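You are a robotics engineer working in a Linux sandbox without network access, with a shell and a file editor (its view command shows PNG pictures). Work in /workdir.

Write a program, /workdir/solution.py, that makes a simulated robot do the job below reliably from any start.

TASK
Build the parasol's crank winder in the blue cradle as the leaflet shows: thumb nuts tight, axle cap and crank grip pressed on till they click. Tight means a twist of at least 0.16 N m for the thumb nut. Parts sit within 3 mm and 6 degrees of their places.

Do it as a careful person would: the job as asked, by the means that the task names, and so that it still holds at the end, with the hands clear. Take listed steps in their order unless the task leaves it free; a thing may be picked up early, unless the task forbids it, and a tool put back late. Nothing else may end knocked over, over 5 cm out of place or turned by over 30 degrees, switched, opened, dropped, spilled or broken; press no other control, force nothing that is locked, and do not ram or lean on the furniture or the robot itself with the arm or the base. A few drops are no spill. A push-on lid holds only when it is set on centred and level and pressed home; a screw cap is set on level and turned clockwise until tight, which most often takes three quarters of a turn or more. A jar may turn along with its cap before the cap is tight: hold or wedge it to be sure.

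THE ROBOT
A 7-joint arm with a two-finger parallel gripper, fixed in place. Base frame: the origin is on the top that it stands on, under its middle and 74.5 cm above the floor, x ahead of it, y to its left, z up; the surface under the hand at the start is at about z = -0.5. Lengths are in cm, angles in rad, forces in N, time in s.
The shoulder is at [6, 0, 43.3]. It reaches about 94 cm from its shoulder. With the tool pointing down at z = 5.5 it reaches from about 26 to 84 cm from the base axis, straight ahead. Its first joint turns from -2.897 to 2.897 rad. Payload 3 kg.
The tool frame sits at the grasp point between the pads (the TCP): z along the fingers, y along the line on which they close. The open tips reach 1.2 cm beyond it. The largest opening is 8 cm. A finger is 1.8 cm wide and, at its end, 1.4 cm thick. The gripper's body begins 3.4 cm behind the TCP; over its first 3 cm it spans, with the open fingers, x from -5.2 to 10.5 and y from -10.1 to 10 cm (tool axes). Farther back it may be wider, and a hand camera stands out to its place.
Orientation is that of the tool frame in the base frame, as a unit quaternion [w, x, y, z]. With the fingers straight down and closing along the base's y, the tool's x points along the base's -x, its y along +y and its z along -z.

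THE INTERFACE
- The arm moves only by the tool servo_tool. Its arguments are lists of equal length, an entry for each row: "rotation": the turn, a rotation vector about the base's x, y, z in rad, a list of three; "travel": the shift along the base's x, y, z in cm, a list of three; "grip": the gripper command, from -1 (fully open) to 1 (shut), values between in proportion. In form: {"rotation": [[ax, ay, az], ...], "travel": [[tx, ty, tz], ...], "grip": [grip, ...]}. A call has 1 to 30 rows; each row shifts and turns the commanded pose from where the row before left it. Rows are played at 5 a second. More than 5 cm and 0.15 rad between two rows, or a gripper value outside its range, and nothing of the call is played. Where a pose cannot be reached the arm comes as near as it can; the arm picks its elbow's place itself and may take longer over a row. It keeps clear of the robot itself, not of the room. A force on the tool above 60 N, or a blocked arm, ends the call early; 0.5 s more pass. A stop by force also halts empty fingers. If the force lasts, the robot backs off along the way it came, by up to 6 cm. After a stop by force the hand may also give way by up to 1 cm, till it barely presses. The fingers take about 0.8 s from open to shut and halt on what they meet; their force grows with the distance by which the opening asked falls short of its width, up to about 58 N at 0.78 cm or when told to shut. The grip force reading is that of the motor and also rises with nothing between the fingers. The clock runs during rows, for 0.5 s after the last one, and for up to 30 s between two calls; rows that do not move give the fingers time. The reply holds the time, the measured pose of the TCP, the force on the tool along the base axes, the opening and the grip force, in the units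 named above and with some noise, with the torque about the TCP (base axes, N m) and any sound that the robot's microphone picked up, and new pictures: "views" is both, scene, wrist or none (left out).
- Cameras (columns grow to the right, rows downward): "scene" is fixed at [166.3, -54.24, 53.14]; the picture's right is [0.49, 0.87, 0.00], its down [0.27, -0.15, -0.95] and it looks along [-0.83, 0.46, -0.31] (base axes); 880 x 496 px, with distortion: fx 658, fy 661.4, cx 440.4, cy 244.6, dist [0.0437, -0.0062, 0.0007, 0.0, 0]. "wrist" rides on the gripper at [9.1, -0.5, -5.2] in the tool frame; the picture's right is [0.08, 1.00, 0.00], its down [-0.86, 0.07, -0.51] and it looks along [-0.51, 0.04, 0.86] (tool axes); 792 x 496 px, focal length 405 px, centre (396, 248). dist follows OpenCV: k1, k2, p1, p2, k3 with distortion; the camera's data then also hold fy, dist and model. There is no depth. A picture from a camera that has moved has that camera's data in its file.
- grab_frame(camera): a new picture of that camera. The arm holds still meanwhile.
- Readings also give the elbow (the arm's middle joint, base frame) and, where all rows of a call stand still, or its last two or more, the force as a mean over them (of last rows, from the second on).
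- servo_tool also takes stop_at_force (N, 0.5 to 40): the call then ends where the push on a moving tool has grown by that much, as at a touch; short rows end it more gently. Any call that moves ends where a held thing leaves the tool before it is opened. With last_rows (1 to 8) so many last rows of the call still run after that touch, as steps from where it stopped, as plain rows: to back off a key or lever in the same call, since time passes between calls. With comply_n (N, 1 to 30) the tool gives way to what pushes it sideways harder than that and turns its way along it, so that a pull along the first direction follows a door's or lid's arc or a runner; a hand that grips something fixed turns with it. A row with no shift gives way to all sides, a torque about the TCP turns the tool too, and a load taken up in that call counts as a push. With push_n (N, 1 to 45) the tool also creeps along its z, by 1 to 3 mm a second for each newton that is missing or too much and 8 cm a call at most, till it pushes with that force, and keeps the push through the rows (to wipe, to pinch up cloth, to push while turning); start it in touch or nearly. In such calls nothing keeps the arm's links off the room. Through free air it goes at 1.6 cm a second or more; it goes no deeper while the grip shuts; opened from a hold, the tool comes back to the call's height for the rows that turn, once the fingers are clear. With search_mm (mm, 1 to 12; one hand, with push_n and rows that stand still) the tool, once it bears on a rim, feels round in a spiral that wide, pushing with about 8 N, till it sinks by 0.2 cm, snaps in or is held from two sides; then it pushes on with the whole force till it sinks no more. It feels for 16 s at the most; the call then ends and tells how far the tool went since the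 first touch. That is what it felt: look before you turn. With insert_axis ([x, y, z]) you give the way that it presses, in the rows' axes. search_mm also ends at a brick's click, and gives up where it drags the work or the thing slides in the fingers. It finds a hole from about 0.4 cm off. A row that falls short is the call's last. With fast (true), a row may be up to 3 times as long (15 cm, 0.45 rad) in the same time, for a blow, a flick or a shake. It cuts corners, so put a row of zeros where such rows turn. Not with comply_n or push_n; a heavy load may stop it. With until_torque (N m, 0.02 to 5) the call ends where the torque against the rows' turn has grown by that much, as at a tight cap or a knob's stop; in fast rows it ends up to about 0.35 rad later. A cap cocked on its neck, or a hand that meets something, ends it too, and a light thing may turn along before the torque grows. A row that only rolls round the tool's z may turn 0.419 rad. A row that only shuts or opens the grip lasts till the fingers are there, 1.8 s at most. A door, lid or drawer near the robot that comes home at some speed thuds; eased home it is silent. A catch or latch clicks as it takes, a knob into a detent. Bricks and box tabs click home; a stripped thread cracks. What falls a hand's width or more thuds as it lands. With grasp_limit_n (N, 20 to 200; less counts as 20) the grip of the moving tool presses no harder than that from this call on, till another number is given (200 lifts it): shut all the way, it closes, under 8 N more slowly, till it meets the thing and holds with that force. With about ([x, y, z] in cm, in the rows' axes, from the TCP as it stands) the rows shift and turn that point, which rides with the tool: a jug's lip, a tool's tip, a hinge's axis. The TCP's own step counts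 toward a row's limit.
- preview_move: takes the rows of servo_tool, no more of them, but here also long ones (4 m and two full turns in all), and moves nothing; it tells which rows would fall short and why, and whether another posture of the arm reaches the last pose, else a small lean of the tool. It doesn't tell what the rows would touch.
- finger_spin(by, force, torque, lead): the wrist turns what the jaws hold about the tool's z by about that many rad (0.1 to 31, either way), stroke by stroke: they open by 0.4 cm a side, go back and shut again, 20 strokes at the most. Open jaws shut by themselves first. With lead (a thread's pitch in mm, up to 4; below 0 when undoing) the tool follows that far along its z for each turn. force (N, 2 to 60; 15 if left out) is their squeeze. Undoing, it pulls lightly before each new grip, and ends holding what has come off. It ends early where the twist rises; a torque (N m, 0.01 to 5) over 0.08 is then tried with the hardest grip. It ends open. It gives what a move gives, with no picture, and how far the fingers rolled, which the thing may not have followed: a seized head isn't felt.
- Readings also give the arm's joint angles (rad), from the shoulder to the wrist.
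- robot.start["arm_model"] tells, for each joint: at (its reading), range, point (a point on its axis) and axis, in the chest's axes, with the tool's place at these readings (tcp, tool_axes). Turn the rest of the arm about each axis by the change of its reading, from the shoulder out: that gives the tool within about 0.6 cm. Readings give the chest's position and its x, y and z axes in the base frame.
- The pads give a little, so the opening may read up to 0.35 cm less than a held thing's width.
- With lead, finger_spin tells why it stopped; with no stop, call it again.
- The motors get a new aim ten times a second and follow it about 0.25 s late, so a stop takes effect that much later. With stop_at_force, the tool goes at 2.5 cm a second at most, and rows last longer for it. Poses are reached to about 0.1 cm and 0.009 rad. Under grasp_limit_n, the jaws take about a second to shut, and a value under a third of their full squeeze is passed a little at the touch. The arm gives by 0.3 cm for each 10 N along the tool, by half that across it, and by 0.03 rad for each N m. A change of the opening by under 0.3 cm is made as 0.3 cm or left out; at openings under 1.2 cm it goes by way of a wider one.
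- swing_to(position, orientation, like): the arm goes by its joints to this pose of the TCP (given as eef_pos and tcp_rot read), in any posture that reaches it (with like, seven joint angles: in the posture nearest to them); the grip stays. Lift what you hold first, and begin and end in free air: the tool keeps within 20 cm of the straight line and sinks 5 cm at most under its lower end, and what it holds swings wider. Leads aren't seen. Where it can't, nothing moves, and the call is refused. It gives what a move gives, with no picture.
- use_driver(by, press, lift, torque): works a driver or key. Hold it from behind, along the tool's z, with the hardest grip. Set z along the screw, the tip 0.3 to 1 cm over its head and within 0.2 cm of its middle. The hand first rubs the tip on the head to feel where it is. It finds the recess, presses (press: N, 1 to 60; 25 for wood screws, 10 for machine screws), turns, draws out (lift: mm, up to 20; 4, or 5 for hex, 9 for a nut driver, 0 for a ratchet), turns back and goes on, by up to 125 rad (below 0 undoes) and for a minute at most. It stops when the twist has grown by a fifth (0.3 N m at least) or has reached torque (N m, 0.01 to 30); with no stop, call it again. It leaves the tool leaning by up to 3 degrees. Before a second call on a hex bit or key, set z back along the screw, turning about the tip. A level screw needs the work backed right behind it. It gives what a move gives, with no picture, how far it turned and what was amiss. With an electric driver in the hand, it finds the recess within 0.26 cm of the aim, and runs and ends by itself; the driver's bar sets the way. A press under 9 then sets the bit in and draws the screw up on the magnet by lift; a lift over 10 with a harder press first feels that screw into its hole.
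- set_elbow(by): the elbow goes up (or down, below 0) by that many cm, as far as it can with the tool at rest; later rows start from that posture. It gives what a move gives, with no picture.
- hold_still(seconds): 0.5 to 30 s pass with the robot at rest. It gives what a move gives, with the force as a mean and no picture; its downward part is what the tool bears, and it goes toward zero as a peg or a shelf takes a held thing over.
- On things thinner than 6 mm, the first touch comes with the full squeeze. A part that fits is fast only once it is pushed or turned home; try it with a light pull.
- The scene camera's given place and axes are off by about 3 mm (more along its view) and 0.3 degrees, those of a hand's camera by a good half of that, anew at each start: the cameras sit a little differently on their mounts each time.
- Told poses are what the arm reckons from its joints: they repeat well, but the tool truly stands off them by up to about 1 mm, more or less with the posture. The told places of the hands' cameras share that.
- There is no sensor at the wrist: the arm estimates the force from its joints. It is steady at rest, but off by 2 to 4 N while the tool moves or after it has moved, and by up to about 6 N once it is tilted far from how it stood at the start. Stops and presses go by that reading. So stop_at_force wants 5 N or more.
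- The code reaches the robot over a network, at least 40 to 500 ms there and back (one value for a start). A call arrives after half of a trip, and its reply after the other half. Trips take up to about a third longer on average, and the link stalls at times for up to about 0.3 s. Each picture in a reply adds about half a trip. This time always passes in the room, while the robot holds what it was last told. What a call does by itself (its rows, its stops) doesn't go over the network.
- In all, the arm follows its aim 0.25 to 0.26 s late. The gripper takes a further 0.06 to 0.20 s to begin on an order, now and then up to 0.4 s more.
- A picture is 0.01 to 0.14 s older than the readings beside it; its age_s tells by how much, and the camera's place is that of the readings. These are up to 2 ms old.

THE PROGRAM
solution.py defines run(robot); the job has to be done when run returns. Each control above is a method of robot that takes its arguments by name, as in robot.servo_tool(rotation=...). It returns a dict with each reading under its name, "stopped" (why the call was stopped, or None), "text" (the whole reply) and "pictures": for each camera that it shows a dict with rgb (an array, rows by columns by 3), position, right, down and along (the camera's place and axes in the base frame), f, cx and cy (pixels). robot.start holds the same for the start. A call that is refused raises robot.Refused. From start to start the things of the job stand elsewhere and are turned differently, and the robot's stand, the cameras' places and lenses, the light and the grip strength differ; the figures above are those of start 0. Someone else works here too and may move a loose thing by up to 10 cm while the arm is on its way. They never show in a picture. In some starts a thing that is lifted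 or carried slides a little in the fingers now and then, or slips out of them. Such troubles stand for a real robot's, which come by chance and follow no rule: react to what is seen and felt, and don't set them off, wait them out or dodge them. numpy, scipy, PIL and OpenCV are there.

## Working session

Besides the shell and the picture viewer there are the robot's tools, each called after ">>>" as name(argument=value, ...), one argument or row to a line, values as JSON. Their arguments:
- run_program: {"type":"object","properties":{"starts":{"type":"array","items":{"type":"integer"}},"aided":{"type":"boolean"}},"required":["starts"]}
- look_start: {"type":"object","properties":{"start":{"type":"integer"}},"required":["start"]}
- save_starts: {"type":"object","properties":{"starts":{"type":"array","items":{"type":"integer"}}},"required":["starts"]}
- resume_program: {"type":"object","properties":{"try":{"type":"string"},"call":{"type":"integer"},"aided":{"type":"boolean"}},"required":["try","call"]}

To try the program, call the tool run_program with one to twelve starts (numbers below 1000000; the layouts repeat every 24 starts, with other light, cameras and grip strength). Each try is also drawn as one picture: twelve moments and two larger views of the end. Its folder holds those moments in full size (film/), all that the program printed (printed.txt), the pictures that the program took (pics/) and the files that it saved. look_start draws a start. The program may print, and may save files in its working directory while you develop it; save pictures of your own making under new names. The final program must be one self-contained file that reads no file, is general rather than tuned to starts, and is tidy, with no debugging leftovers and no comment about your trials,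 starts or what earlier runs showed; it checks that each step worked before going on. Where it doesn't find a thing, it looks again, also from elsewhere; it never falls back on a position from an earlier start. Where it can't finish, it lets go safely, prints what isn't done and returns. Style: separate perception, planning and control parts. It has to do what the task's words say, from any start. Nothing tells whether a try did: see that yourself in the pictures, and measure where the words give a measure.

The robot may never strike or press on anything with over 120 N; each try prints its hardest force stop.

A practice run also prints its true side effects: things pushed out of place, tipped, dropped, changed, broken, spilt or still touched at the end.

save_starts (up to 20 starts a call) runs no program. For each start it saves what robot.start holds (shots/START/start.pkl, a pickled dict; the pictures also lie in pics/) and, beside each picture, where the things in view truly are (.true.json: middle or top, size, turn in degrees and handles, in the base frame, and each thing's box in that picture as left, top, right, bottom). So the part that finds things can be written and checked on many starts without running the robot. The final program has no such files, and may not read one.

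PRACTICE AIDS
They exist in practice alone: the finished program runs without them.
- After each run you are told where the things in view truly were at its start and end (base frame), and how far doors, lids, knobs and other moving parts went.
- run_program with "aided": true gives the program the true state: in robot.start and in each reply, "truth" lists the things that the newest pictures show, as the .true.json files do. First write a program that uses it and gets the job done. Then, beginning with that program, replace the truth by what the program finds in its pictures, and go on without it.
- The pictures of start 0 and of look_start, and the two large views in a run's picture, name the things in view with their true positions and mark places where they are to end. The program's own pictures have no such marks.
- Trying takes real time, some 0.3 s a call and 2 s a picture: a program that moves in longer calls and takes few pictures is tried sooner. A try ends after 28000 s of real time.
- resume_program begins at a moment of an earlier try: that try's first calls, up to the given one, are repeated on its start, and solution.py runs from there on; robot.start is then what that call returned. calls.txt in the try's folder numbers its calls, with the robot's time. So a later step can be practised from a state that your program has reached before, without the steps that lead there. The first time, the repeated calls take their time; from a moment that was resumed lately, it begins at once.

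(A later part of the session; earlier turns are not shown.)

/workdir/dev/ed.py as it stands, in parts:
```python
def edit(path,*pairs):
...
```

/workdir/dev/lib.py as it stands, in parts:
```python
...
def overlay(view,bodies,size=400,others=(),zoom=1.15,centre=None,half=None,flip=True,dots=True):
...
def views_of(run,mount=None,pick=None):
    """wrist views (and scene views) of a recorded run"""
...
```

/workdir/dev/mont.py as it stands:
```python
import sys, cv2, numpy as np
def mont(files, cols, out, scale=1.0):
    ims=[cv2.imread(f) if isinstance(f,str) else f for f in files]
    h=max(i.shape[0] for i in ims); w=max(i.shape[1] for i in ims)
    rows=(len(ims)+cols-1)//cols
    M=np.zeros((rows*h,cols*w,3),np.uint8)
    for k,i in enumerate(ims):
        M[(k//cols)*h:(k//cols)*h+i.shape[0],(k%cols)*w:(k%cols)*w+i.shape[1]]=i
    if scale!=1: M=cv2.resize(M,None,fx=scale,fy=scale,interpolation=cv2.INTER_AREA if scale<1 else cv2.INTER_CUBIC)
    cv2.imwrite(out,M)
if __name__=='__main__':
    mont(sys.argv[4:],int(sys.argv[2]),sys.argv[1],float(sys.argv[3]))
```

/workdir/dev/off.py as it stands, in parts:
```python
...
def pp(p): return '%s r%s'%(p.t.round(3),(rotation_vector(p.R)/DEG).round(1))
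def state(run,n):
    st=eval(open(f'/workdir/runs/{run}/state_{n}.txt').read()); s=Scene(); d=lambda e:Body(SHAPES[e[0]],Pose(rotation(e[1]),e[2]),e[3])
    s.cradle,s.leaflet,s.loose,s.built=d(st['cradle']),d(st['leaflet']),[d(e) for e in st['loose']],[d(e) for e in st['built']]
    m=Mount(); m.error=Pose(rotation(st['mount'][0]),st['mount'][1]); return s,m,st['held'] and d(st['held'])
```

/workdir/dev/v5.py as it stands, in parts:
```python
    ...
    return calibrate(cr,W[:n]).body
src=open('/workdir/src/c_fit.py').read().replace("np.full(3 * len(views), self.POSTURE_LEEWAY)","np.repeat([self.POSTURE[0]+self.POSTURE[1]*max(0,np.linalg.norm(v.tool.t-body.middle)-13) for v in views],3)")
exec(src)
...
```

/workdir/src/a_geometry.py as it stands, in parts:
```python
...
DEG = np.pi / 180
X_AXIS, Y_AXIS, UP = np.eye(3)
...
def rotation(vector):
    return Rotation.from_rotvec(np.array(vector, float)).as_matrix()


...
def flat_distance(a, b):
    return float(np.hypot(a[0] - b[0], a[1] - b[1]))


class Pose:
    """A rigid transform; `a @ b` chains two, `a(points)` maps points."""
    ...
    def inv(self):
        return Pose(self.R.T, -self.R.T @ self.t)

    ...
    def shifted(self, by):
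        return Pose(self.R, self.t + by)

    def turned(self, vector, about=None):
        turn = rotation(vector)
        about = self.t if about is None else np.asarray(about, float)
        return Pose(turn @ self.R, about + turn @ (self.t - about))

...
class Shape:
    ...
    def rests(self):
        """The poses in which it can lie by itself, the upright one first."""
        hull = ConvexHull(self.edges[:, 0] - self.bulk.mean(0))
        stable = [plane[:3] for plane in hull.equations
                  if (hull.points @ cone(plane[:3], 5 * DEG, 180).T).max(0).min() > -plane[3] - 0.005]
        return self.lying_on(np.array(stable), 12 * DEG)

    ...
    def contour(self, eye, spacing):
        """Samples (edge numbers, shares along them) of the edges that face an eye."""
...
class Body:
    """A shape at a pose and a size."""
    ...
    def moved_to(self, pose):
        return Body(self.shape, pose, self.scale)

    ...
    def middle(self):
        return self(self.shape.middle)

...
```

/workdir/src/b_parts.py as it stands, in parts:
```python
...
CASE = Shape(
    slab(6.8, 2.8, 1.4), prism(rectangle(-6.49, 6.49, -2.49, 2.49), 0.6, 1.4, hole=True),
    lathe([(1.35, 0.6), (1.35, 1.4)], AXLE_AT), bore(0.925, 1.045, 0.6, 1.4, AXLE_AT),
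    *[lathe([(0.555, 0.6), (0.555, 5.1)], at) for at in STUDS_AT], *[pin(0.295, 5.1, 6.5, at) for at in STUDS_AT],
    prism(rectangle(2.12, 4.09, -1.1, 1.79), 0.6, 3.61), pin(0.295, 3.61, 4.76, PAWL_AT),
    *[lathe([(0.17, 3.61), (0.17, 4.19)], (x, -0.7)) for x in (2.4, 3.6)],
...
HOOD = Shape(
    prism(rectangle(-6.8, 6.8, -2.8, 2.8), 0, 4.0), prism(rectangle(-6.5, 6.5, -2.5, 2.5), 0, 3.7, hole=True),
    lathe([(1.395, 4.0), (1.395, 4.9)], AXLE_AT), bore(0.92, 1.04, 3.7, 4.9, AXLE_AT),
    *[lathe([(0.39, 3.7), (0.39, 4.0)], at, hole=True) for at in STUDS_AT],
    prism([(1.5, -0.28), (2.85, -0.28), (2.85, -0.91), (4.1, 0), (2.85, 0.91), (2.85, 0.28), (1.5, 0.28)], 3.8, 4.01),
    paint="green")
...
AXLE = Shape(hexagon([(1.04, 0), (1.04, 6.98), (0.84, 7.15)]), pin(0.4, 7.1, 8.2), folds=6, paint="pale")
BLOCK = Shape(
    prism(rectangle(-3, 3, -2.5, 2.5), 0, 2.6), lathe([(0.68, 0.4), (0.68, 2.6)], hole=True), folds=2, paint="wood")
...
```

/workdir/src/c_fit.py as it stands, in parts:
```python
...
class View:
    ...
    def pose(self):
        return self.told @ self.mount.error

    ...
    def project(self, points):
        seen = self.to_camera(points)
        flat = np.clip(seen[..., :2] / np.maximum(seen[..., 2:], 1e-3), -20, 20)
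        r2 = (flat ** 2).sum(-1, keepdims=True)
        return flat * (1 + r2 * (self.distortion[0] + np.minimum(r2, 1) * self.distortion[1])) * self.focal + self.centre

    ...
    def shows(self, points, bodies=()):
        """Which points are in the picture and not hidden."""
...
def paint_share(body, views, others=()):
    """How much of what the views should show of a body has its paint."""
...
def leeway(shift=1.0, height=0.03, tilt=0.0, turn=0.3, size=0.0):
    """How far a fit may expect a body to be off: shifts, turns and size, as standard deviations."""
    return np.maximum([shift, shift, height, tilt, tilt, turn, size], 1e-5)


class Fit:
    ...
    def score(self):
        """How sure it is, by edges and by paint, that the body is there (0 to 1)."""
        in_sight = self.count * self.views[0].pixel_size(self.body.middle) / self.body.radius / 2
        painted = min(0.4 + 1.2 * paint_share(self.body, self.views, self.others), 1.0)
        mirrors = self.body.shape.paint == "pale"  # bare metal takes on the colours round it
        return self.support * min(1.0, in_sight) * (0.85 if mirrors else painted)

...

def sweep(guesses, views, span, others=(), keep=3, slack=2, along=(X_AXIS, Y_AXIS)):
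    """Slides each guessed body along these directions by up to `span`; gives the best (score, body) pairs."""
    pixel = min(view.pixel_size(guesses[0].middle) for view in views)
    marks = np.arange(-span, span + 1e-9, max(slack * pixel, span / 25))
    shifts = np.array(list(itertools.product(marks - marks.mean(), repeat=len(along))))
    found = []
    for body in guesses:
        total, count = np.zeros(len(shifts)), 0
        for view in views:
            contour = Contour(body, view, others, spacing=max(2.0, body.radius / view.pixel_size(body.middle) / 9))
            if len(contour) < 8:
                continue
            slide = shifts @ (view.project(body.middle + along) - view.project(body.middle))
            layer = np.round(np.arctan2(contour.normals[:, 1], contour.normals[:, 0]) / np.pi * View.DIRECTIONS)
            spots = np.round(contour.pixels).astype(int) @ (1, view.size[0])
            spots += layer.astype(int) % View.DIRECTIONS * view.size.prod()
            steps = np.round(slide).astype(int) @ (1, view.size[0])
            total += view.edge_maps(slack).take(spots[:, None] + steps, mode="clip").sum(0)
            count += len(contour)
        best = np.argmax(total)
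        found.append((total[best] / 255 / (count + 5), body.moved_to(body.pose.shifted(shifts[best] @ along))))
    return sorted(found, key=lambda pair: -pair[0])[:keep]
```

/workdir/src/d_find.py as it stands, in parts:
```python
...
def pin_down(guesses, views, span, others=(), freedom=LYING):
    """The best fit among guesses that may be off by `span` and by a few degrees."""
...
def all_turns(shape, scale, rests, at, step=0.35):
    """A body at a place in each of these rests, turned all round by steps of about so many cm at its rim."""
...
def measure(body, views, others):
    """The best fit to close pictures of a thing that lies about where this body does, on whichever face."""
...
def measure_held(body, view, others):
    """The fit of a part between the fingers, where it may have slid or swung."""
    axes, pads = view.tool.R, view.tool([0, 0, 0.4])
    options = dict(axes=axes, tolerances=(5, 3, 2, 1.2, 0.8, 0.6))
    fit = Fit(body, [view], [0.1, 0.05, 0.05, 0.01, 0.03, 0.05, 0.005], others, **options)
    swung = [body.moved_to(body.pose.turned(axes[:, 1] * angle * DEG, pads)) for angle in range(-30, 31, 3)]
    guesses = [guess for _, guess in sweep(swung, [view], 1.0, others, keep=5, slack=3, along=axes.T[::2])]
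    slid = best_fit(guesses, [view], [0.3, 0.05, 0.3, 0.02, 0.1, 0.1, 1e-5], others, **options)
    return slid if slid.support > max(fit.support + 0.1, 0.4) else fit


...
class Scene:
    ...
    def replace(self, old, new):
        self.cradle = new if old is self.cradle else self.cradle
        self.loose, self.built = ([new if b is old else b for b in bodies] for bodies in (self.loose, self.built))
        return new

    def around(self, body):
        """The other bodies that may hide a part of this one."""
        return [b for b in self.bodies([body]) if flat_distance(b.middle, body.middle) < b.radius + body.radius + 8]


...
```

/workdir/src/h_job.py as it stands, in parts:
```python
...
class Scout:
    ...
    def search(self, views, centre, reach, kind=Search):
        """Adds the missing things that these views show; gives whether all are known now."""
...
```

```bash
cd /workdir && for d in runs/03[1-6]*; do echo "# $d"; grep -E "=====|push |press" $d/log.txt | awk '/=====/{name=$4" "$5; next} /push/{printf "%s%s:%s ", (name!=last? "\n  " name " | ":""), $4,$5; last=name} /press/{printf " => %s", $0}' | sed 's/\[[0-9]* p[0-9]*\] press//' ; echo; done
```

```text
# runs/031_start1

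  lower bush | 15:0.02 28:0.22 40:0.40 40:-0.01  =>  [-0.01  0.04 -0.04] True
  upper bush | 15:0.09 28:0.05 40:0.41 40:-0.01  =>  [ 0.1  -0.01 -0.08] True
  axle cap | 15:0.00 28:0.01 40:0.10  =>  [ 0.16 -0.02  0.03] True
# runs/031_start2

  lower bush | 15:0.05 28:0.16 40:0.29 40:-0.10  =>  [-0.02 -0.03  0.07] True
# runs/031_start27

  lower bush | 15:0.03 28:0.07 40:0.53 40:-0.01  =>  [-0.01  0.07 -0.03] True
  upper bush | 15:0.10 28:0.20 40:0.00 40:0.00  =>  [ 0.09  0.08 -0.05] True
# runs/031_start35

  lower bush | 15:0.03 28:0.20 40:0.07 40:0.14 40:0.08 40:0.07 40:-0.07  =>  [ 0.09 -0.16 -0.04] True
  upper bush | 15:0.01 28:0.04 40:0.28 40:0.09 40:0.03 40:0.02  =>  [ 0.09 -0.06  0.03] True
  axle cap | 15:0.01 28:0.01 40:0.09  =>  [ 0.22 -0.2   0.04] True
  crank grip | 15:-0.01 28:0.15  =>  [ 0.08 -0.04 -0.03] True
# runs/031_start4

  lower bush | 15:0.03 28:0.01 40:0.47 40:0.00  =>  [ 0.01  0.06 -0.08] True
  upper bush | 15:0.01 28:0.23 40:0.33 40:0.07 40:0.00  =>  [ 0.11  0.01 -0.05] True
  crank grip | 15:0.00 28:0.11  =>  [0.02 0.05 0.06] True
# runs/031_start5

# runs/032_start2

  lower bush | 15:0.00 28:0.03 40:0.58 40:0.01  =>  [-0.05 -0.05 -0.05] True
  upper bush | 15:0.19 28:0.23 40:0.23 40:0.00  =>  [ 0.03 -0.04 -0.09] True
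  crank grip | 15:0.01 28:0.11  =>  [ 0.05 -0.08  0.03] True
# runs/032_start5

# runs/032_start6

  lower bush | 15:0.03 28:0.01 40:0.00 40:0.00  =>  [-0.06  0.03 -0.06] True
  upper bush | 15:0.12 28:0.00 40:0.00 40:0.01  =>  [ 0.07  0.07 -0.1 ] True
# runs/032_start8

  lower bush | 15:0.04 28:0.01 40:0.03 40:0.53 40:0.03 40:0.00  =>  [ 0.13  0.1  -0.09] True
# runs/032_start9

  lower bush | 15:0.13 28:-0.04 40:0.04 40:0.01  =>  [ 0.13  0.01 -0.09] True
# runs/033_start9

# runs/034_start6

  axle cap | 15:-0.01 28:0.01 40:0.13  =>  [ 0.12 -0.   -0.02] True
# runs/035_start9

  upper bush | 15:0.03 28:0.00 40:0.00 40:-0.07  =>  [ 0.03 -0.05  0.03] True
  axle cap | 15:0.01 28:0.02 40:0.09  =>  [0.1  0.02 0.08] True
  crank grip | 15:0.02 28:0.09  =>  [0.07 0.04 0.04] True
# runs/036_start10

  lower bush | 15:0.08 28:-0.04 40:0.04 40:-0.02  =>  [ 0.05  0.11 -0.06] True
# runs/036_start12

  lower bush | 15:0.02 28:0.02 40:0.27 40:0.09 40:0.08 40:-0.02  =>  [ 0.07  0.03 -0.04] True
  upper bush | 15:0.02 28:0.44 40:0.00 40:0.00  =>  [ 0.06 -0.02 -0.09] True
  axle cap | 15:0.00 28:0.10  =>  [ 0.1  -0.07  0.03] True
  crank grip | 15:0.01 28:0.10  =>  [ 0.07 -0.02  0.07] True
# runs/036_start14

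  lower bush | 15:0.04 28:0.01 40:0.00 40:0.00  =>  [ 0.    0.04 -0.05] True
  upper bush | 15:0.04 28:0.00 40:0.01 40:0.00  =>  [ 0.16 -0.2  -0.02] True
  axle cap | 15:0.00 28:-0.03 40:0.15  =>  [-0.01 -0.09  0.06] True
  crank grip | 15:-0.01 28:0.01 40:0.08  =>  [0.05 0.02 0.04] True
# runs/036_start5

  lower bush | 15:0.00 28:0.44 40:0.00 40:0.03 40:-0.20  =>  [-0.11  0.05  0.1 ] True
# runs/036_start7

  lower bush | 15:0.19 28:0.19 40:0.22 40:-0.16  =>  [-0.02 -0.06  0.06] True
  upper bush | 15:0.16 28:0.41 40:0.00 40:0.00  =>  [-0.01 -0.02 -0.06] True
  axle cap | 15:0.01 28:0.11  =>  [-0.01  0.05  0.01] True
  crank grip | 15:0.01 28:0.10  =>  [0.   0.05 0.05] True
# runs/036_start8

  lower bush | 15:0.02 28:0.03 40:0.58 40:0.01  =>  [ 0.1   0.02 -0.09] True
  upper bush | 15:0.19 28:0.16 40:0.30 40:0.00  =>  [ 0.05  0.03 -0.25] True
  crank grip | 15:0.00 28:-0.01 40:0.14  =>  [ 0.08  0.09 -0.  ] True
```

```bash
cd /workdir && cat dev/off.py dev/v11.py; sed -n 1,60p dev/lib.py; dev/lg 036_start5 | sed -n '/hood STATE 371/,/hood STATE 461/p'; grep -n "HOOD" runs/036_start5/log.txt | head -3
```

```text
from lib import *
SHAPES=dict(CASE=CASE,HOOD=HOOD,BLOCK=BLOCK,BUSH=BUSH,CAP=CAP,PAWL=PAWL,SPOOL=SPOOL,GRIP=GRIP,NUT=NUT,RATCHET=RATCHET,CRANK=CRANK,AXLE=AXLE,CRADLE=CRADLE,LEAFLET=LEAFLET)
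def nm(b): return [k for k,v in SHAPES.items() if v is b.shape][0]
def pp(p): return '%s r%s'%(p.t.round(3),(rotation_vector(p.R)/DEG).round(1))
def state(run,n):
    st=eval(open(f'/workdir/runs/{run}/state_{n}.txt').read()); s=Scene(); d=lambda e:Body(SHAPES[e[0]],Pose(rotation(e[1]),e[2]),e[3])
    s.cradle,s.leaflet,s.loose,s.built=d(st['cradle']),d(st['leaflet']),[d(e) for e in st['loose']],[d(e) for e in st['built']]
    m=Mount(); m.error=Pose(rotation(st['mount'][0]),st['mount'][1]); return s,m,st['held'] and d(st['held'])
from off import *
L=calls('032_start9'); k=0
for n,kw,r in L[1:]:
    if 'eef_pos' in r:
        k+=1
        if k in (276,383): print(k,[l for l in r['text'].split('\n')][-3:])
ims=[]
run='032_start9'; s,m,_=state(run,384); W,_=views_of(run,m,pick=[68,69,70,71,98,114]); c=s.built[0]([-5.6,0,6.2])
b=Body(NUT,s.built[0].pose@Pose.at(-5.6*s.scale,0,5.4*s.scale),s.scale)
for v in W:
    ims.append(overlay(v,[b],size=400,centre=c,half=2.5/v.pixel_size(c)))
    print(v.n,[(t['name'],t['centre'],t['tilt'],t['foot_top_z']) for t in v.truth if flat_distance(t['centre'],c)<1.5])
print(b.pose.t)
cv2.imwrite('/workdir/view/a.png',np.vstack([np.hstack(ims[:3]),np.hstack(ims[3:])]))
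import glob as _g, sys, pickle, json, time
for _f in sorted(_g.glob('/workdir/src/*.py')):
    exec(compile(open(_f).read(),_f,'exec'))
sys.path.insert(0,'/workdir/dev')
from mont import mont
np.set_printoptions(suppress=True,precision=3,linewidth=200)
def overlay(view,bodies,size=400,others=(),zoom=1.15,centre=None,half=None,flip=True,dots=True):
    b=bodies[0]; c=view.project(b.middle if centre is None else centre); h=half or max(20,b.radius/view.pixel_size(b.middle)*zoom)
    k=size/(2*h); M=np.array([[k,0,size/2-k*c[0]],[0,k,size/2-k*c[1]]])
    im=cv2.warpAffine(view.rgb[...,::-1],M,(size,size),flags=cv2.INTER_CUBIC); im=(255*(im/255.)**0.7).astype(np.uint8)
    for b in bodies if dots else []:
        ct=Contour(b,view,[o for o in [*bodies,*others] if o is not b],spacing=max(1.5,5/k))
        if len(ct)==0: continue
        off,w=ct.match(3,0.6)
        for p,ww in zip(ct.pixels@M[:,:2].T+M[:,2],w):
            cv2.circle(im,tuple(np.round(p*16).astype(int)),12,(0,255,255) if ww>0.4 else (255,0,255),-1,cv2.LINE_AA,4)
    return np.ascontiguousarray(im[::-1,::-1]) if flip else im
def label(im,t): cv2.putText(im,t,(3,14),0,0.45,(255,255,255),1,cv2.LINE_AA); return im
def shot(s):
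    d=pickle.load(open(f'/workdir/shots/{s}/start.pkl','rb'))
    t=json.load(open(f'/workdir/shots/{s}/pics/000_scene.true.json'))['things']; return d,t
def calls(run):
    L=pickle.load(open(f'/workdir/runs/{run}/calls.pkl','rb'))
    return L
def views_of(run,mount=None,pick=None):
    """wrist views (and scene views) of a recorded run"""
    mount=mount or Mount(); W=[]; S=[]; n=0
    for name,kw,r in calls(run):
        if 'eef_pos' in r:
            q=r['tcp_rot']; T=Pose(Rotation.from_quat([*q[1:],q[0]]).as_matrix(),r['eef_pos']); op=r['opening']
        if name!='grab_frame': continue
        n+=1
        if pick is not None and n not in pick: continue
        p=dict(r['pictures'][kw['camera']]); p['rgb']=cv2.imdecode(p['rgb'],1)
        if kw['camera']=='wrist':
            v=View(p,mount,T,[Body(jaws(round(op,1)),T)]); W.append(v)
        else: v=View(p,Mount()); S.append(v)
        v.truth=r.get('truth'); v.n=n
    return W,S
[204 p73] ===== hood STATE 371
[209 p75] measure .73 .73 moved [.01 .01 -.01] tilt .43 low .00
[209 p75] direct [-. .01 3.9] r[-. 179.9 -.7] tilt .00 [48.52 -17.91 1.81] r[. . -46.9]
[215 p76] closed 6.00 want 6.03 [-.02 -.02 -.01] r[-.2 . -.2]
[219 p77] held .08 909 [.03 .01 -.02] r[-.5 -.5 .]
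[219 p77] host CASE .27 87 [.02 .08 .] r[. -. -.5]
[225 p77] lowered [.4 .08 7.7] drop .80 False
[226 p77] searched [.94 .69 6.86]
[227 p77] pushed [1.55 .76 6.42] False
[229 p78] held .09 890 [.04 -.11 .01] r[-1.1 -.5 .7]
[229 p78] host CASE .39 95 [.04 .02 .] r[. -. -.1]
[235 p78] lowered [.02 -. 4.25] drop .80 False
[236 p78] searched [.6 .07 3.27]
[237 p78] pushed [.77 .11 3.29] False
hood: it does not go on
[237 p78] ===== hood STATE 416
[242 p78] down [.03 -.01 1.]
[246 p80] measure .67 .67 moved [-.02 .25 -.93] tilt .32 low .04
[246 p80] direct [. .01 3.9] r[. -179.9 .5] tilt .00 [48.57 -17.92 1.81] r[. . -47.]
[251 p81] closed 6.00 want 6.04 [. -. .03] r[-.1 .2 -.1]
[253 p82] held .59 908 [.03 -.03 -.] r[.4 -.3 .1]
[253 p82] host CASE .52 97 [-. .03 -.] r[. -. -.1]
[257 p82] lowered [.05 .06 4.16] drop .80 False
[258 p82] searched [.21 -.04 4.15]
[259 p82] pushed [.53 -.23 3.79] False
[261 p83] held .22 845 [.03 .01 -.03] r[-1.1 1.8 -.3]
[261 p83] host CASE .62 79 [.02 .05 .] r[. -. -.2]
[267 p83] lowered [.11 .05 3.75] drop .90 False
[268 p83] searched [.21 .12 3.57]
[269 p83] pushed [.61 .07 3.41] False
hood: it does not go on
[269 p83] ===== hood STATE 461
3:[28 p22] search Search HOOD 0.48 [ 32.34 -13.91  -0.53] r[ 0.5  0.1 62.8]
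194:[410 p105] forget HOOD
```

```bash
cd /workdir/dev && grep -E "^21[0-9] " ../runs/036_start5/calls_log.txt | cut -c1-200; cat > v20.py <<'E'
from off import *
run='036_start5'; s,m,_=state(run,371); W,_=views_of(run,m,pick=[76,77,78,82])
ims=[cv2.resize(v.rgb[::-1,::-1,::-1],None,fx=.8,fy=.8) for v in W]
for v in W:
    for t in v.truth:
        if 'hood' in t['name'] or 'axle' in t['name']: print(v.n,t['name'],t['centre'],t['tilt'],t.get('turn'),v.tool.inv(t['centre']).round(2))
print(W[0].truth[0])
cv2.imwrite('/workdir/view/a.png',np.vstack([np.hstack(ims[:2]),np.hstack(ims[2:])]))
E
python3 v20.py
```

```text
210 servo_ 612.6 [-3.15, 0.66, -8.46]  -> [32.32, -13.96, 6.97] F [-0.6, 1.4, 2.2] Tz 0.1 op 7.48 0.0
211 servo_ 615.3 [0.04, -0.03, -2.99] {'stop_at_force': 14} -> [32.39, -14.05, 3.88] F [0.4, 2.7, 1.0] Tz 0.18 op 7.48 0.1
212 servo_ 616.3 [0.01, 0.06, -0.04]  -> [32.35, -13.96, 3.91] F [0.0, 1.3, 2.4] Tz 0.11 op 7.48 0.0
213 servo_ 617.3 [0.03, 0.0, -0.06]  -> [32.42, -13.96, 3.83] F [-0.3, 1.6, 1.0] Tz 0.07 op 7.48 0.1
214 servo_ 618.7 [0.0, 0.0, -0.4] {'stop_at_force': 7} -> [32.44, -13.95, 3.42] F [0.4, 1.2, 1.7] Tz 0.12 op 7.48 0.1
215 servo_ 620.6 [0.0, 0.0, 0.0] {'grasp_limit_n': 200} -> [32.43, -13.94, 3.43] F [-0.14, 1.31, 2.0] Tz 0.14 op 6.0 42.9
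216 servo_ 622.6 [0.0, 0.0, 1.96] {'stop_at_force': 14} -> [32.39, -13.97, 5.46] F [-0.5, 1.1, -0.3] Tz -0.15 op 5.96 41.9
217 servo_ 629.4 [16.14, -3.97, 9.01]  -> [48.54, -17.91, 14.38] F [-1.3, 0.8, 0.3] Tz -0.03 op 5.96 41.0
218 servo_ 630.4 [0.0, 0.0, 0.5]  -> [48.54, -17.92, 14.93] F [1.0, 2.0, 1.1] Tz -0.05 op 5.96 41.6
219 set_el 632.2  {'by': 30} -> [48.57, -17.94, 14.93] F [-0.6, 1.4, -0.1] Tz 0.09 op 5.96 41.5 out of reach, approached as far as the arm can: row 1
76 hex axle [48.1, -17.6, 5.3] 0 None [ -4.01 -15.69   1.62]
76 green hood [32.3, -14.0, 2.0] 0 None [ 0.04 -0.01  4.97]
76 red axle cap [37.8, 1.8, 0.2] 0 None [-16.52   2.35   6.77]
76 wooden axle block [64.2, -24.5, 0.8] 0 None [ -5.27 -33.18   6.08]
77 hex axle [49.1, -16.8, 5.3] 19 None [0.46 1.25 9.62]
77 green hood [48.4, -18.1, 12.5] 1 None [-0.   -0.21  2.43]
77 red axle cap [37.8, 1.8, 0.2] 0 None [21.75  5.8  14.69]
77 wooden axle block [64.2, -24.5, 0.8] 0 None [-15.49   7.02  14.06]
78 hex axle [49.9, -16.2, 4.6] 41 None [ 0.27  2.34 10.16]
78 green hood [48.5, -17.9, 12.7] 7 None [0.06 0.03 2.09]
78 red axle cap [37.8, 1.8, 0.2] 0 None [21.63  5.97 14.67]
78 wooden axle block [64.2, -24.5, 0.8] 0 None [-15.61   7.11  13.75]
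82 hex axle [51.1, -15.9, 3.8] 90 None [-0.37  3.32 11.05]
82 green hood [48.5, -18.1, 13.6] 1 None [-0.13 -0.13  1.27]
82 red axle cap [37.8, 1.8, 0.2] 0 None [21.61  5.84 14.75]
82 wooden axle block [64.2, -24.5, 0.8] 0 None [-15.63   6.93  13.97]
{'name': 'green winder case', 'centre': [48.5, -18.1, 3.8], 'size': [14.7, 6.0, 7.0], 'yaw': -47.0, 'tilt': 0, 'foot_top_z': [0.3, 7.3]}
```

View /workdir/view/a.png

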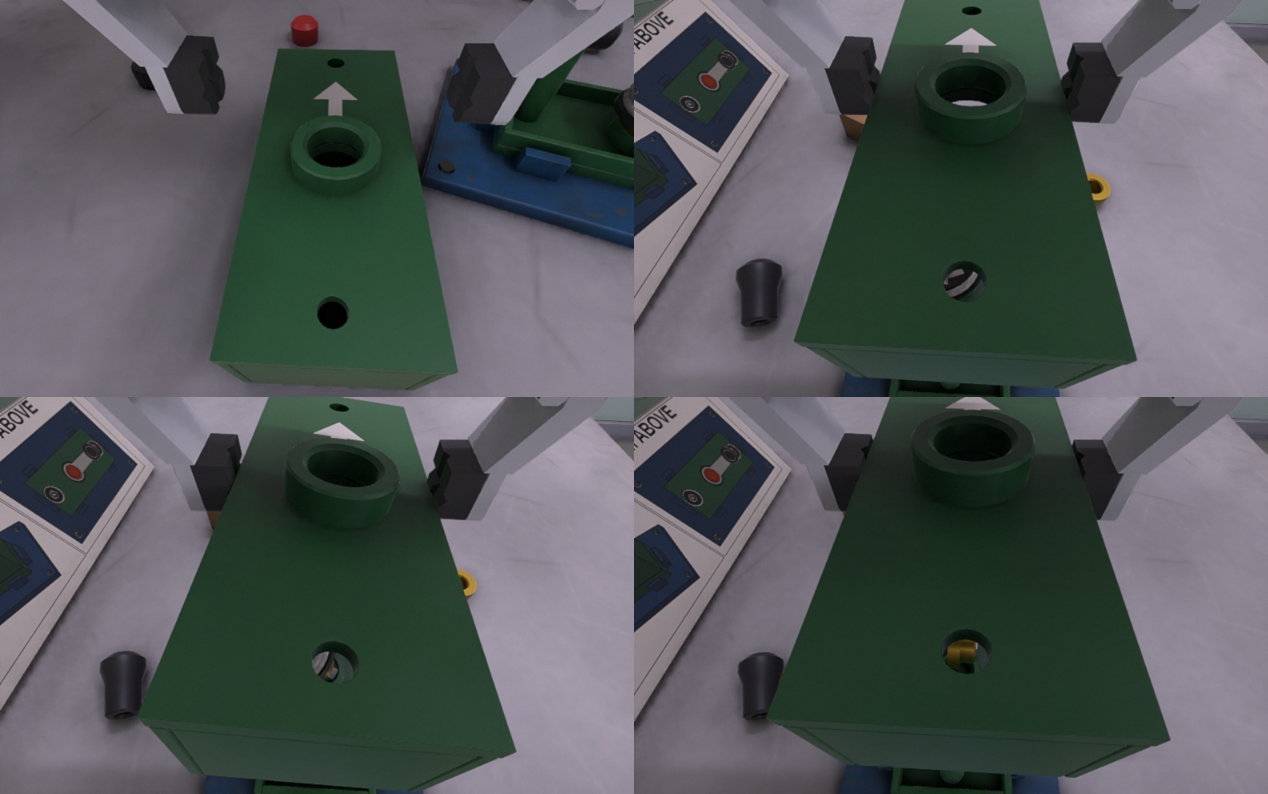

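```bash
cd /workdir && for d in runs/0[23]*; do grep -H " held " $d/log.txt 2>/dev/null| sed 's/runs.//;s/.log.txt//' ; done | python3 -c "
import sys,re
for l in sys.stdin:
    v=[float(x) for x in re.findall(r'-?\d+\.?\d*',l.split('held')[1])]
    if len(v)>=8 and (v[0]<0.45 or max(map(abs,v[2:5]))>0.25 or max(map(abs,v[5:7]))>3): print(re.sub(' +',' ',l.strip()))
" | grep -v 036_start5 | tail -50
```

```text
026_start13:[139 p47] held 0.73 255 [ 0.06 -0.01 -0.26] r[-0.2 -4.2 -0.3]
026_start13:[174 p53] held 0.71 238 [ 0.06 0.01 -0.11] r[ 0.1 -5.2 -0. ]
030_start13:[202 p75] held 0.59 841 [ 0.03 -0.03 0.36] r[ 0.4 -0.2 -0.2]
031_start1:[52 p28] held 0.43 1282 [-0.01 0. -0.05] r[-0.5 0.2 -0.1]
031_start35:[398 p114] held 0.44 224 [ 0.07 -0.01 -0.08] r[ 0.1 -2.7 -2.1]
032_start9:[32 p23] held 0.39 1176 [0.07 0.04 0.02] r[-0.1 0.3 -0.1]
032_start9:[375 p114] held 0.57 239 [ 0.02 0.05 -0.31] r[0.3 1.1 0.5]
035_start9:[202 p38] held 0.44 151 [-0.1 0.02 0.11] r[ 0. -4.8 -0.7]
036_start12:[126 p50] held 0.70 535 [0.04 0.04 0.56] r[-0.1 -0.3 0.6]
036_start12:[204 p72] held 0.25 871 [ 0.1 -0. 0.02] r[ 0.4 -0.6 -0.1]
036_start14:[29 p24] held 0.40 1147 [-0.04 -0. -0.05] r[ 0. -0.1 -0. ]
036_start7:[36 p25] held 0.21 1443 [0.05 0.04 0.1 ] r[ 0.1 0.9 -0.8]
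```

```bash
cd /workdir/dev && cat > v21.py <<'E'
from off import *
import re
def held_guess(run,pic,shape):
    lines=open(f'/workdir/runs/{run}/log.txt').read().split('\n')
    k=[i for i,l in enumerate(lines) if f' p{pic}] held' in l][0]
    d=[l for l in lines[:k] if '] direct' in l][-1]; n=int([l for l in lines[:k] if 'STATE' in l][-1].split()[-1])
    v=[float(x) for x in re.findall(r'-?\d+\.?\d*',d.split('direct')[1])]
    s,m,_=state(run,n); W,_=views_of(run,m,pick=[pic]); view=W[0]
    hold=Pose(rotation(np.array(v[3:6])*DEG),v[:3])
    b=Body(shape,view.tool@hold.inv,s.scale); view.blockers.append(b)
    return s,view,b
CASES=[('036_start12',72,HOOD),('036_start7',25,CASE),('036_start5',77,HOOD),('036_start14',24,CASE),('032_start9',23,CASE),('036_start5',83,HOOD)]
if __name__=='__main__':
  ims=[]
  for run,pic,shape in CASES:
    s,view,b=held_guess(run,pic,shape)
    t0=time.time(); fit=measure_held(b,view,s.built)
    t=[t for t in view.truth if ('hood' if shape is HOOD else 'case') in t['name']][0]
    print(run,pic,'%.2f'%fit.support,pp(view.tool.inv@fit.body.pose@(view.tool.inv@b.pose).inv),'err',(fit.body.middle-t['centre']).round(2),'tilt %.1f'%(fit.body.tilt/DEG),t['tilt'],'yaw %.1f'%(fit.body.pose.yaw/DEG),t['yaw'],'%.1fs'%(time.time()-t0))
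    ims.append(overlay(view,[fit.body],size=500,half=330,centre=view.pose([0,0,10])))
  cv2.imwrite('/workdir/view/a.png',np.vstack([np.hstack(ims[:3]),np.hstack(ims[3:])]))
E
python3 v21.py
```

```text
036_start12 72 0.25 [ 0.087 -0.02   0.02 ] r[ 1.2 -0.6  0.1] err [-0.08  0.08  0.62] tilt 1.6 0 yaw -42.4 -42.0 0.5s
036_start7 25 0.24 [ 0.032 -0.003  0.136] r[ 0.2  1.4 -0.5] err [-0.12 -0.16  0.22] tilt 1.3 2 yaw 55.8 55.0 0.8s
036_start5 77 0.06 [ 0.012  0.025 -0.013] r[-1.  -0.3 -0.2] err [0.19 0.19 1.18] tilt 1.0 1 yaw -46.6 -47.0 0.5s
036_start14 24 0.39 [ 0.011 -0.003 -0.002] r[ 0.  -0.2  0. ] err [ 0.01 -0.05  0.16] tilt 0.4 0 yaw -78.6 -79.0 0.6s
032_start9 23 0.38 [0.096 0.042 0.011] r[-0.1  0.3 -0.1] err [ 0.01 -0.    0.1 ] tilt 0.1 0 yaw -12.4 -12.0 0.5s
036_start5 83 0.22 [ 0.037 -0.007 -0.003] r[-1.   0.7 -0.3] err [-0.    0.14 -0.08] tilt 1.6 4 yaw -46.4 -47.0 0.5s
```

View /workdir/view/a.png

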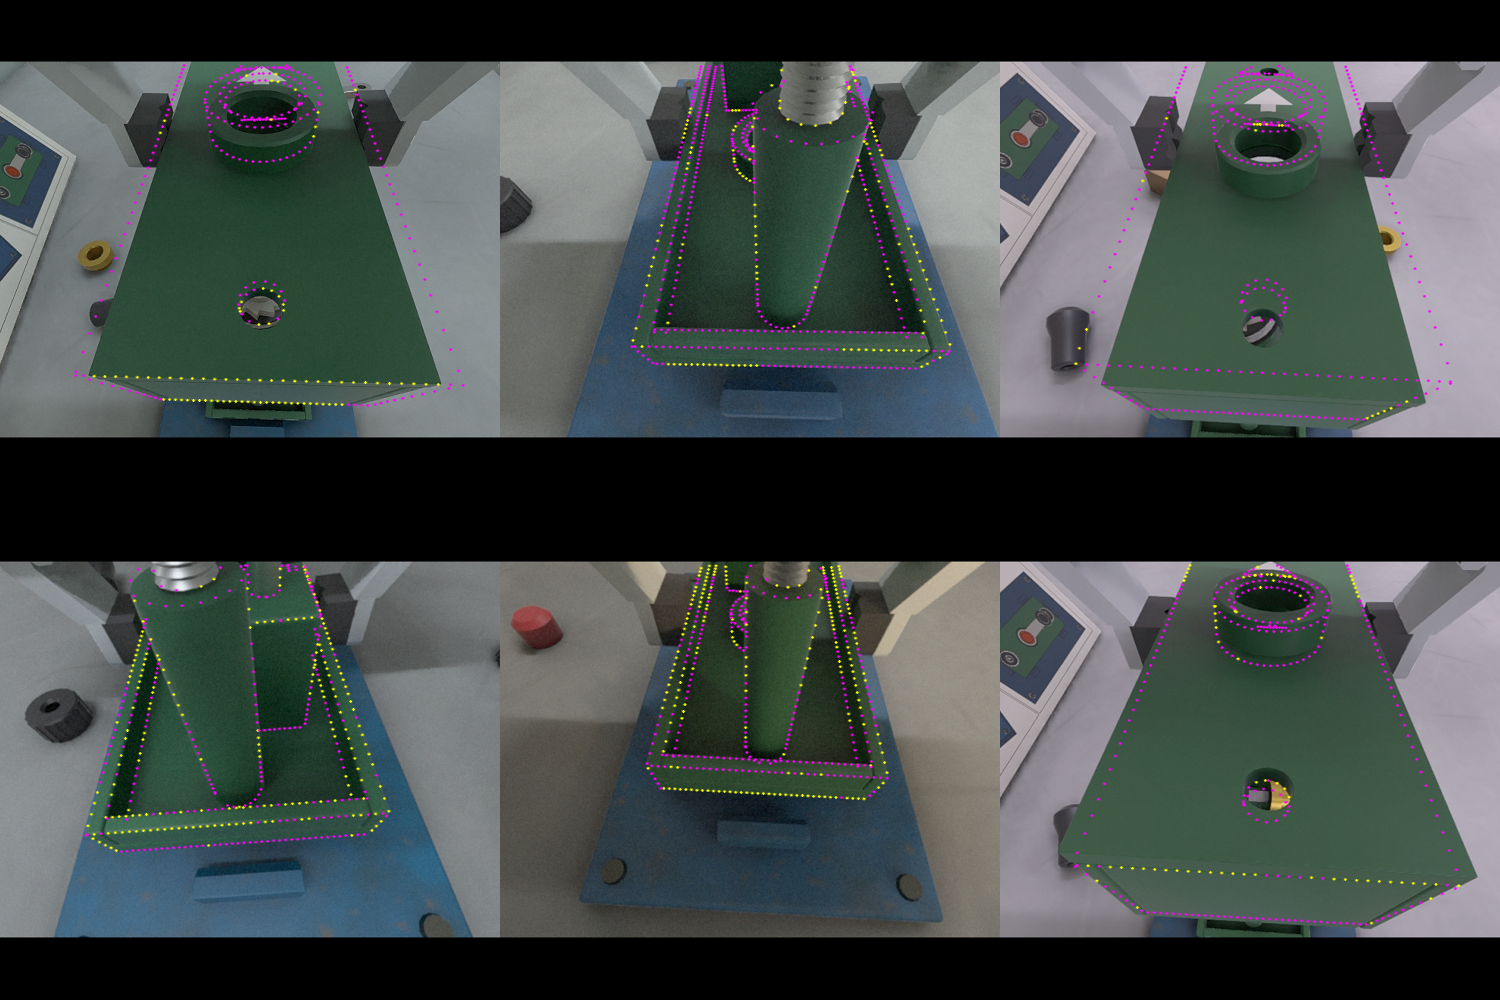

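```bash
cd /workdir/dev && cat ed.py && python3 - <<'E'
from ed import edit
edit('src/c_fit.py',
('''slack=2, along=(X_AXIS, Y_AXIS)):
    """Slides each guessed body along these directions by up to `span`; gives the best (score, body) pairs."""''',
'''slack=2, along=(X_AXIS, Y_AXIS), close=False):
    """Slides each guessed body along these directions by up to `span`; gives the best (score, body) pairs.

    Unless the body is `close` to the camera, its outline is taken to shift as a whole.
    """'''),
('''            slide = shifts @ (view.project(body.middle + along) - view.project(body.middle))
''','''            anchors = body(contour.points if close else body.shape.middle[None])[:, None]
            slide = view.project(anchors + shifts @ along) - view.project(anchors)
'''))
edit('src/d_find.py',
('''    swung = [body.moved_to(body.pose.turned(axes[:, 1] * angle * DEG, pads)) for angle in range(-30, 31, 3)]
    guesses = [guess for _, guess in sweep(swung, [view], 1.0, others, keep=5, slack=3, along=axes.T[::2])]
''','''    swung = [body.moved_to(body.pose.turned(axes[:, 1] * angle * abs(angle), pads).shifted(-0.5 * UP))
             for angle in np.linspace(-0.72, 0.72, 25)]
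    guesses = [guess for _, guess in sweep(swung, [view], 1.2, others, keep=5, slack=3, along=axes.T[::2], close=True)]
'''),
('max(fit.support + 0.1, 0.4) else fit','max(fit.support + 0.1, 0.3) else fit'))
E
python3 v21.py; grep -n "middle" ../src/a_geometry.py
cat > v22.py <<'E'
from off import *
run='036_start10'; s,m,_=state(run,189); W,_=views_of(run,m,pick=[42,43,72,73])
ims=[cv2.resize(v.rgb[::-1,::-1,::-1],None,fx=.8,fy=.8) for v in W]
cv2.imwrite('/workdir/view/b.png',np.vstack([np.hstack(ims[:2]),np.hstack(ims[2:])]))
E
python3 v22.py
```

```text
def edit(path,*pairs):
    path=path if path[0]=='/' else '/workdir/'+path; s=open(path).read()
    for a,b in pairs:
        if isinstance(a,tuple):
            i=s.index(a[0]); j=s.index(a[1],i) if a[1] else len(s); s=s[:i]+b+s[j:]
        else:
            assert s.count(a)==1,(path,a,s.count(a)); s=s.replace(a,b)
    open(path,'w').write(s)
036_start12 72 0.63 [0.02  0.018 0.512] r[-0.2 -0.3 -0.1] err [0.02 0.09 0.13] tilt 0.8 0 yaw -42.2 -42.0 0.6s
036_start7 25 0.42 [-0.075 -0.05   0.305] r[ 0.   1.7 -0.1] err [-0.01 -0.09  0.08] tilt 1.6 2 yaw 55.4 55.0 1.0s
036_start5 77 0.64 [ 0.127 -0.057  1.059] r[ 0.1 -0.2  0.4] err [0.02 0.2  0.11] tilt 0.2 1 yaw -47.2 -47.0 0.6s
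036_start14 24 0.39 [ 0.011 -0.003 -0.002] r[ 0.  -0.2  0. ] err [ 0.01 -0.05  0.16] tilt 0.4 0 yaw -78.6 -79.0 0.8s
032_start9 23 0.38 [0.096 0.042 0.011] r[-0.1  0.3 -0.1] err [ 0.01 -0.    0.1 ] tilt 0.1 0 yaw -12.4 -12.0 0.8s
036_start5 83 0.59 [ 0.025 -0.015 -0.161] r[-1.8  3.2 -0.2] err [-0.02  0.18  0.08] tilt 4.1 4 yaw -46.5 -47.0 0.6s
165:        self.middle = (self.low + self.high) / 2
193:        """Poses on a table, the middle over the origin, with each distinct one of these directions pointing down."""
200:                poses.append(Pose(turn, [*(-turn @ self.middle)[:2], (self.edges[:, 0] @ down).max()]))
267:    def middle(self):
268:        return self(self.shape.middle)
```

View /workdir/view/b.png

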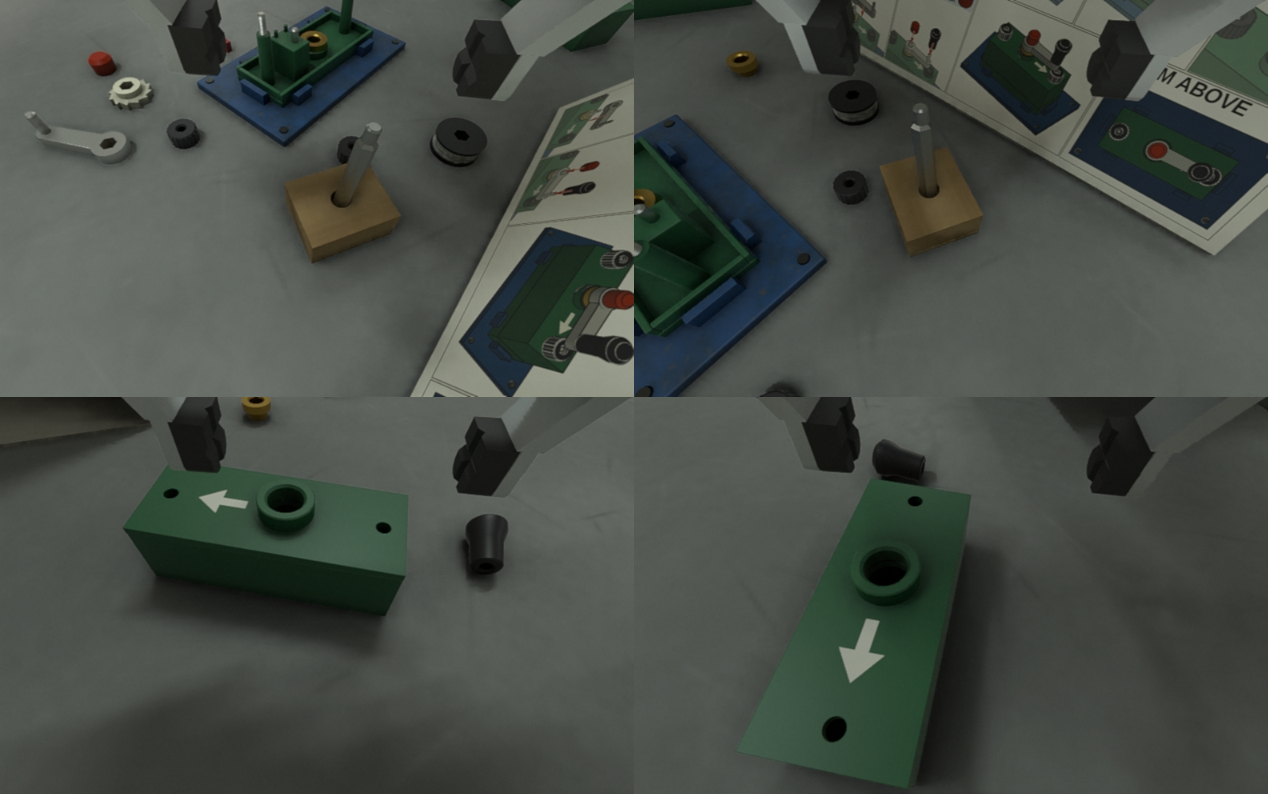

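```bash
cd /workdir/dev && python3 - <<'E'
from ed import edit
edit('src/c_fit.py',
('''        painted = min(0.4 + 1.2 * paint_share(self.body, self.views, self.others), 1.0)
''','''        uncovered = 2.5 * max(view.shows(self.body(self.body.shape.bulk), self.others).mean() for view in self.views)
        painted = min(0.4 + 1.2 * paint_share(self.body, self.views, self.others), 1.0)
'''),
('min(1.0, in_sight) *','min(1.0, in_sight, uncovered) *'))
E
cat > v23.py <<'E'
from off import *
import re,glob,os
for d in sorted(glob.glob('/workdir/runs/03[126]*')):
    run=os.path.basename(d); lines=open(d+'/log.txt').read().split('\n')
    ks=[i for i,l in enumerate(lines) if '===== axle STATE' in l]
    if not ks: continue
    n=int(lines[ks[0]].split()[-1]); l=[l for l in lines[ks[0]:] if '] measure' in l][0]; p=int(re.search(r' p(\d+)\]',l).group(1))
    s,m,_=state(run,n); W,_=views_of(run,m,pick=[p-1,p])
    blk=[b for b in s.loose if b.shape is BLOCK][0]; ax=[b for b in s.loose if b.shape is AXLE][0]
    fb=measure(blk,W,s.around(blk)); s.replace(blk,fb.body); fa=measure(ax,W,s.around(ax))
    c=Body(AXLE,fb.body.pose.shifted(UP*.4*s.scale),s.scale)
    f2=pin_down(all_turns(AXLE,s.scale,AXLE.rests[:1],c.pose.t),W,0.2,s.around(ax),leeway(shift=.1,height=.06,tilt=.02))
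    t=[t for t in W[0].truth if 'hex axle' in t['name']]; t=t and t[0]
    wrong=[measure(b:=blk.moved_to(blk.pose.shifted(blk.pose.R@(x,y,0))),W,[o for o in s.around(b) if o.shape is not BLOCK]) for x,y in ((2.5,0),(0,2.5),(4,0))]
    print(run,'block %.2f'%fb.score,(fb.body.middle-blk.middle).round(2),'axle %.2f off %.2f tilt %.1f yaw %.1f| %.2f off %.2f tilt %.1f yaw %.1f'%(fa.score,flat_distance(fa.body.middle,fb.body.middle),fa.body.tilt/DEG,fa.body.pose.yaw/DEG%60,f2.score,flat_distance(f2.body.middle,fb.body.middle),f2.body.tilt/DEG,f2.body.pose.yaw/DEG%60),t and (t['tilt'],t['yaw']%60),'wrong',[(round(f.score,2),round(flat_distance(f.body.middle,fb.body.middle),1)) for f in wrong],flush=True)
E
python3 v23.py | sed 's/np.float64//g'
```

```text
031_start1 block 0.66 [0.02 0.01 0.  ] axle 0.35 off 0.02 tilt 0.0 yaw 30.9| 0.36 off 0.02 tilt 0.0 yaw 30.7 (0, 30.0) wrong [(0.66, 0.0), (0.66, 0.0), (0.21, 1.8)]
031_start2 block 0.87 [-0.    0.03  0.02] axle 0.47 off 0.01 tilt 0.0 yaw 3.7| 0.47 off 0.01 tilt 0.0 yaw 3.6 (0, 3.0) wrong [(0.87, 0.0), (0.87, 0.0), (0.49, 1.0)]
031_start27 block 0.86 [-0.    0.01 -0.03] axle 0.50 off 0.01 tilt 0.1 yaw 7.2| 0.51 off 0.02 tilt 0.1 yaw 7.1 (0, 7.0) wrong [(0.86, 0.0), (0.86, 0.0), (0.5, 0.8)]
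031_start35 block 0.83 [-0.03  0.02 -0.06] axle 0.52 off 0.01 tilt 0.1 yaw 42.9| 0.52 off 0.00 tilt 0.1 yaw 42.8 (0, 42.0) wrong [(0.84, 0.0), (0.84, 0.0), (0.33, 2.2)]
031_start4 block 0.81 [ 0.01 -0.02 -0.05] axle 0.40 off 0.03 tilt 0.2 yaw 35.9| 0.41 off 0.03 tilt 0.5 yaw 36.3 (0, 35.0) wrong [(0.81, 0.0), (0.34, 3.7), (0.25, 1.9)]
032_start2 block 0.82 [-0.01  0.    0.04] axle 0.42 off 0.02 tilt 0.1 yaw 4.7| 0.44 off 0.02 tilt 0.3 yaw 4.6 (0, 3.0) wrong [(0.82, 0.0), (0.82, 0.0), (0.32, 1.7)]
032_start6 block 0.88 [ 0.    0.   -0.08] axle 0.50 off 0.01 tilt 0.1 yaw 58.0| 0.51 off 0.01 tilt 0.1 yaw 57.9 (0, 58.0) wrong [(0.51, 0.7), (0.87, 0.0), (0.39, 1.3)]
032_start8 block 0.82 [ 0.02 -0.12  0.02] axle 0.42 off 0.00 tilt 0.1 yaw 3.7| 0.42 off 0.00 tilt 0.2 yaw 3.8 (0, 3.0) wrong [(0.82, 0.0), (0.82, 0.0), (0.44, 0.8)]
032_start9 block 0.75 [ 0.01  0.   -0.08] axle 0.38 off 0.01 tilt 0.1 yaw 14.6| 0.39 off 0.02 tilt 0.1 yaw 14.6 (0, 14.0) wrong [(0.76, 0.0), (0.76, 0.0), (0.21, 2.3)]
036_start10 block 0.79 [-2.28  0.26 -0.08] axle 0.16 off 0.28 tilt 0.1 yaw 31.7| 0.22 off 0.19 tilt 2.4 yaw 53.1 (9, 37.0) wrong [(0.79, 0.0), (0.46, 0.7), (0.79, 0.0)]
036_start12 block 0.82 [-0.03 -0.01 -0.02] axle 0.50 off 0.03 tilt 0.1 yaw 48.9| 0.50 off 0.03 tilt 0.1 yaw 48.9 (0, 49.0) wrong [(0.82, 0.0), (0.82, 0.0), (0.41, 2.6)]
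036_start14 block 0.75 [-0.03  0.05  0.02] axle 0.30 off 0.02 tilt 0.1 yaw 6.9| 0.30 off 0.02 tilt 0.2 yaw 7.1 (0, 7.0) wrong [(0.75, 0.0), (0.75, 0.0), (0.27, 1.8)]
036_start5 block 0.76 [-0.11 -0.06 -0.12] axle 0.41 off 0.03 tilt 0.1 yaw 52.0| 0.42 off 0.03 tilt 0.1 yaw 52.1 (0, 51.0) wrong [(0.77, 0.0), (0.77, 0.0), (0.25, 2.1)]
036_start7 block 0.82 [ 0.    0.02 -0.01] axle 0.47 off 0.01 tilt 0.1 yaw 53.5| 0.46 off 0.01 tilt 0.2 yaw 53.5 (0, 53.0) wrong [(0.82, 0.0), (0.82, 0.0), (0.3, 2.3)]
036_start8 block 0.70 [-0.   -0.05 -0.01] axle 0.38 off 0.03 tilt 0.2 yaw 3.9| 0.39 off 0.03 tilt 0.3 yaw 3.7 (0, 3.0) wrong [(0.7, 0.0), (0.7, 0.0), (0.44, 0.5)]
```

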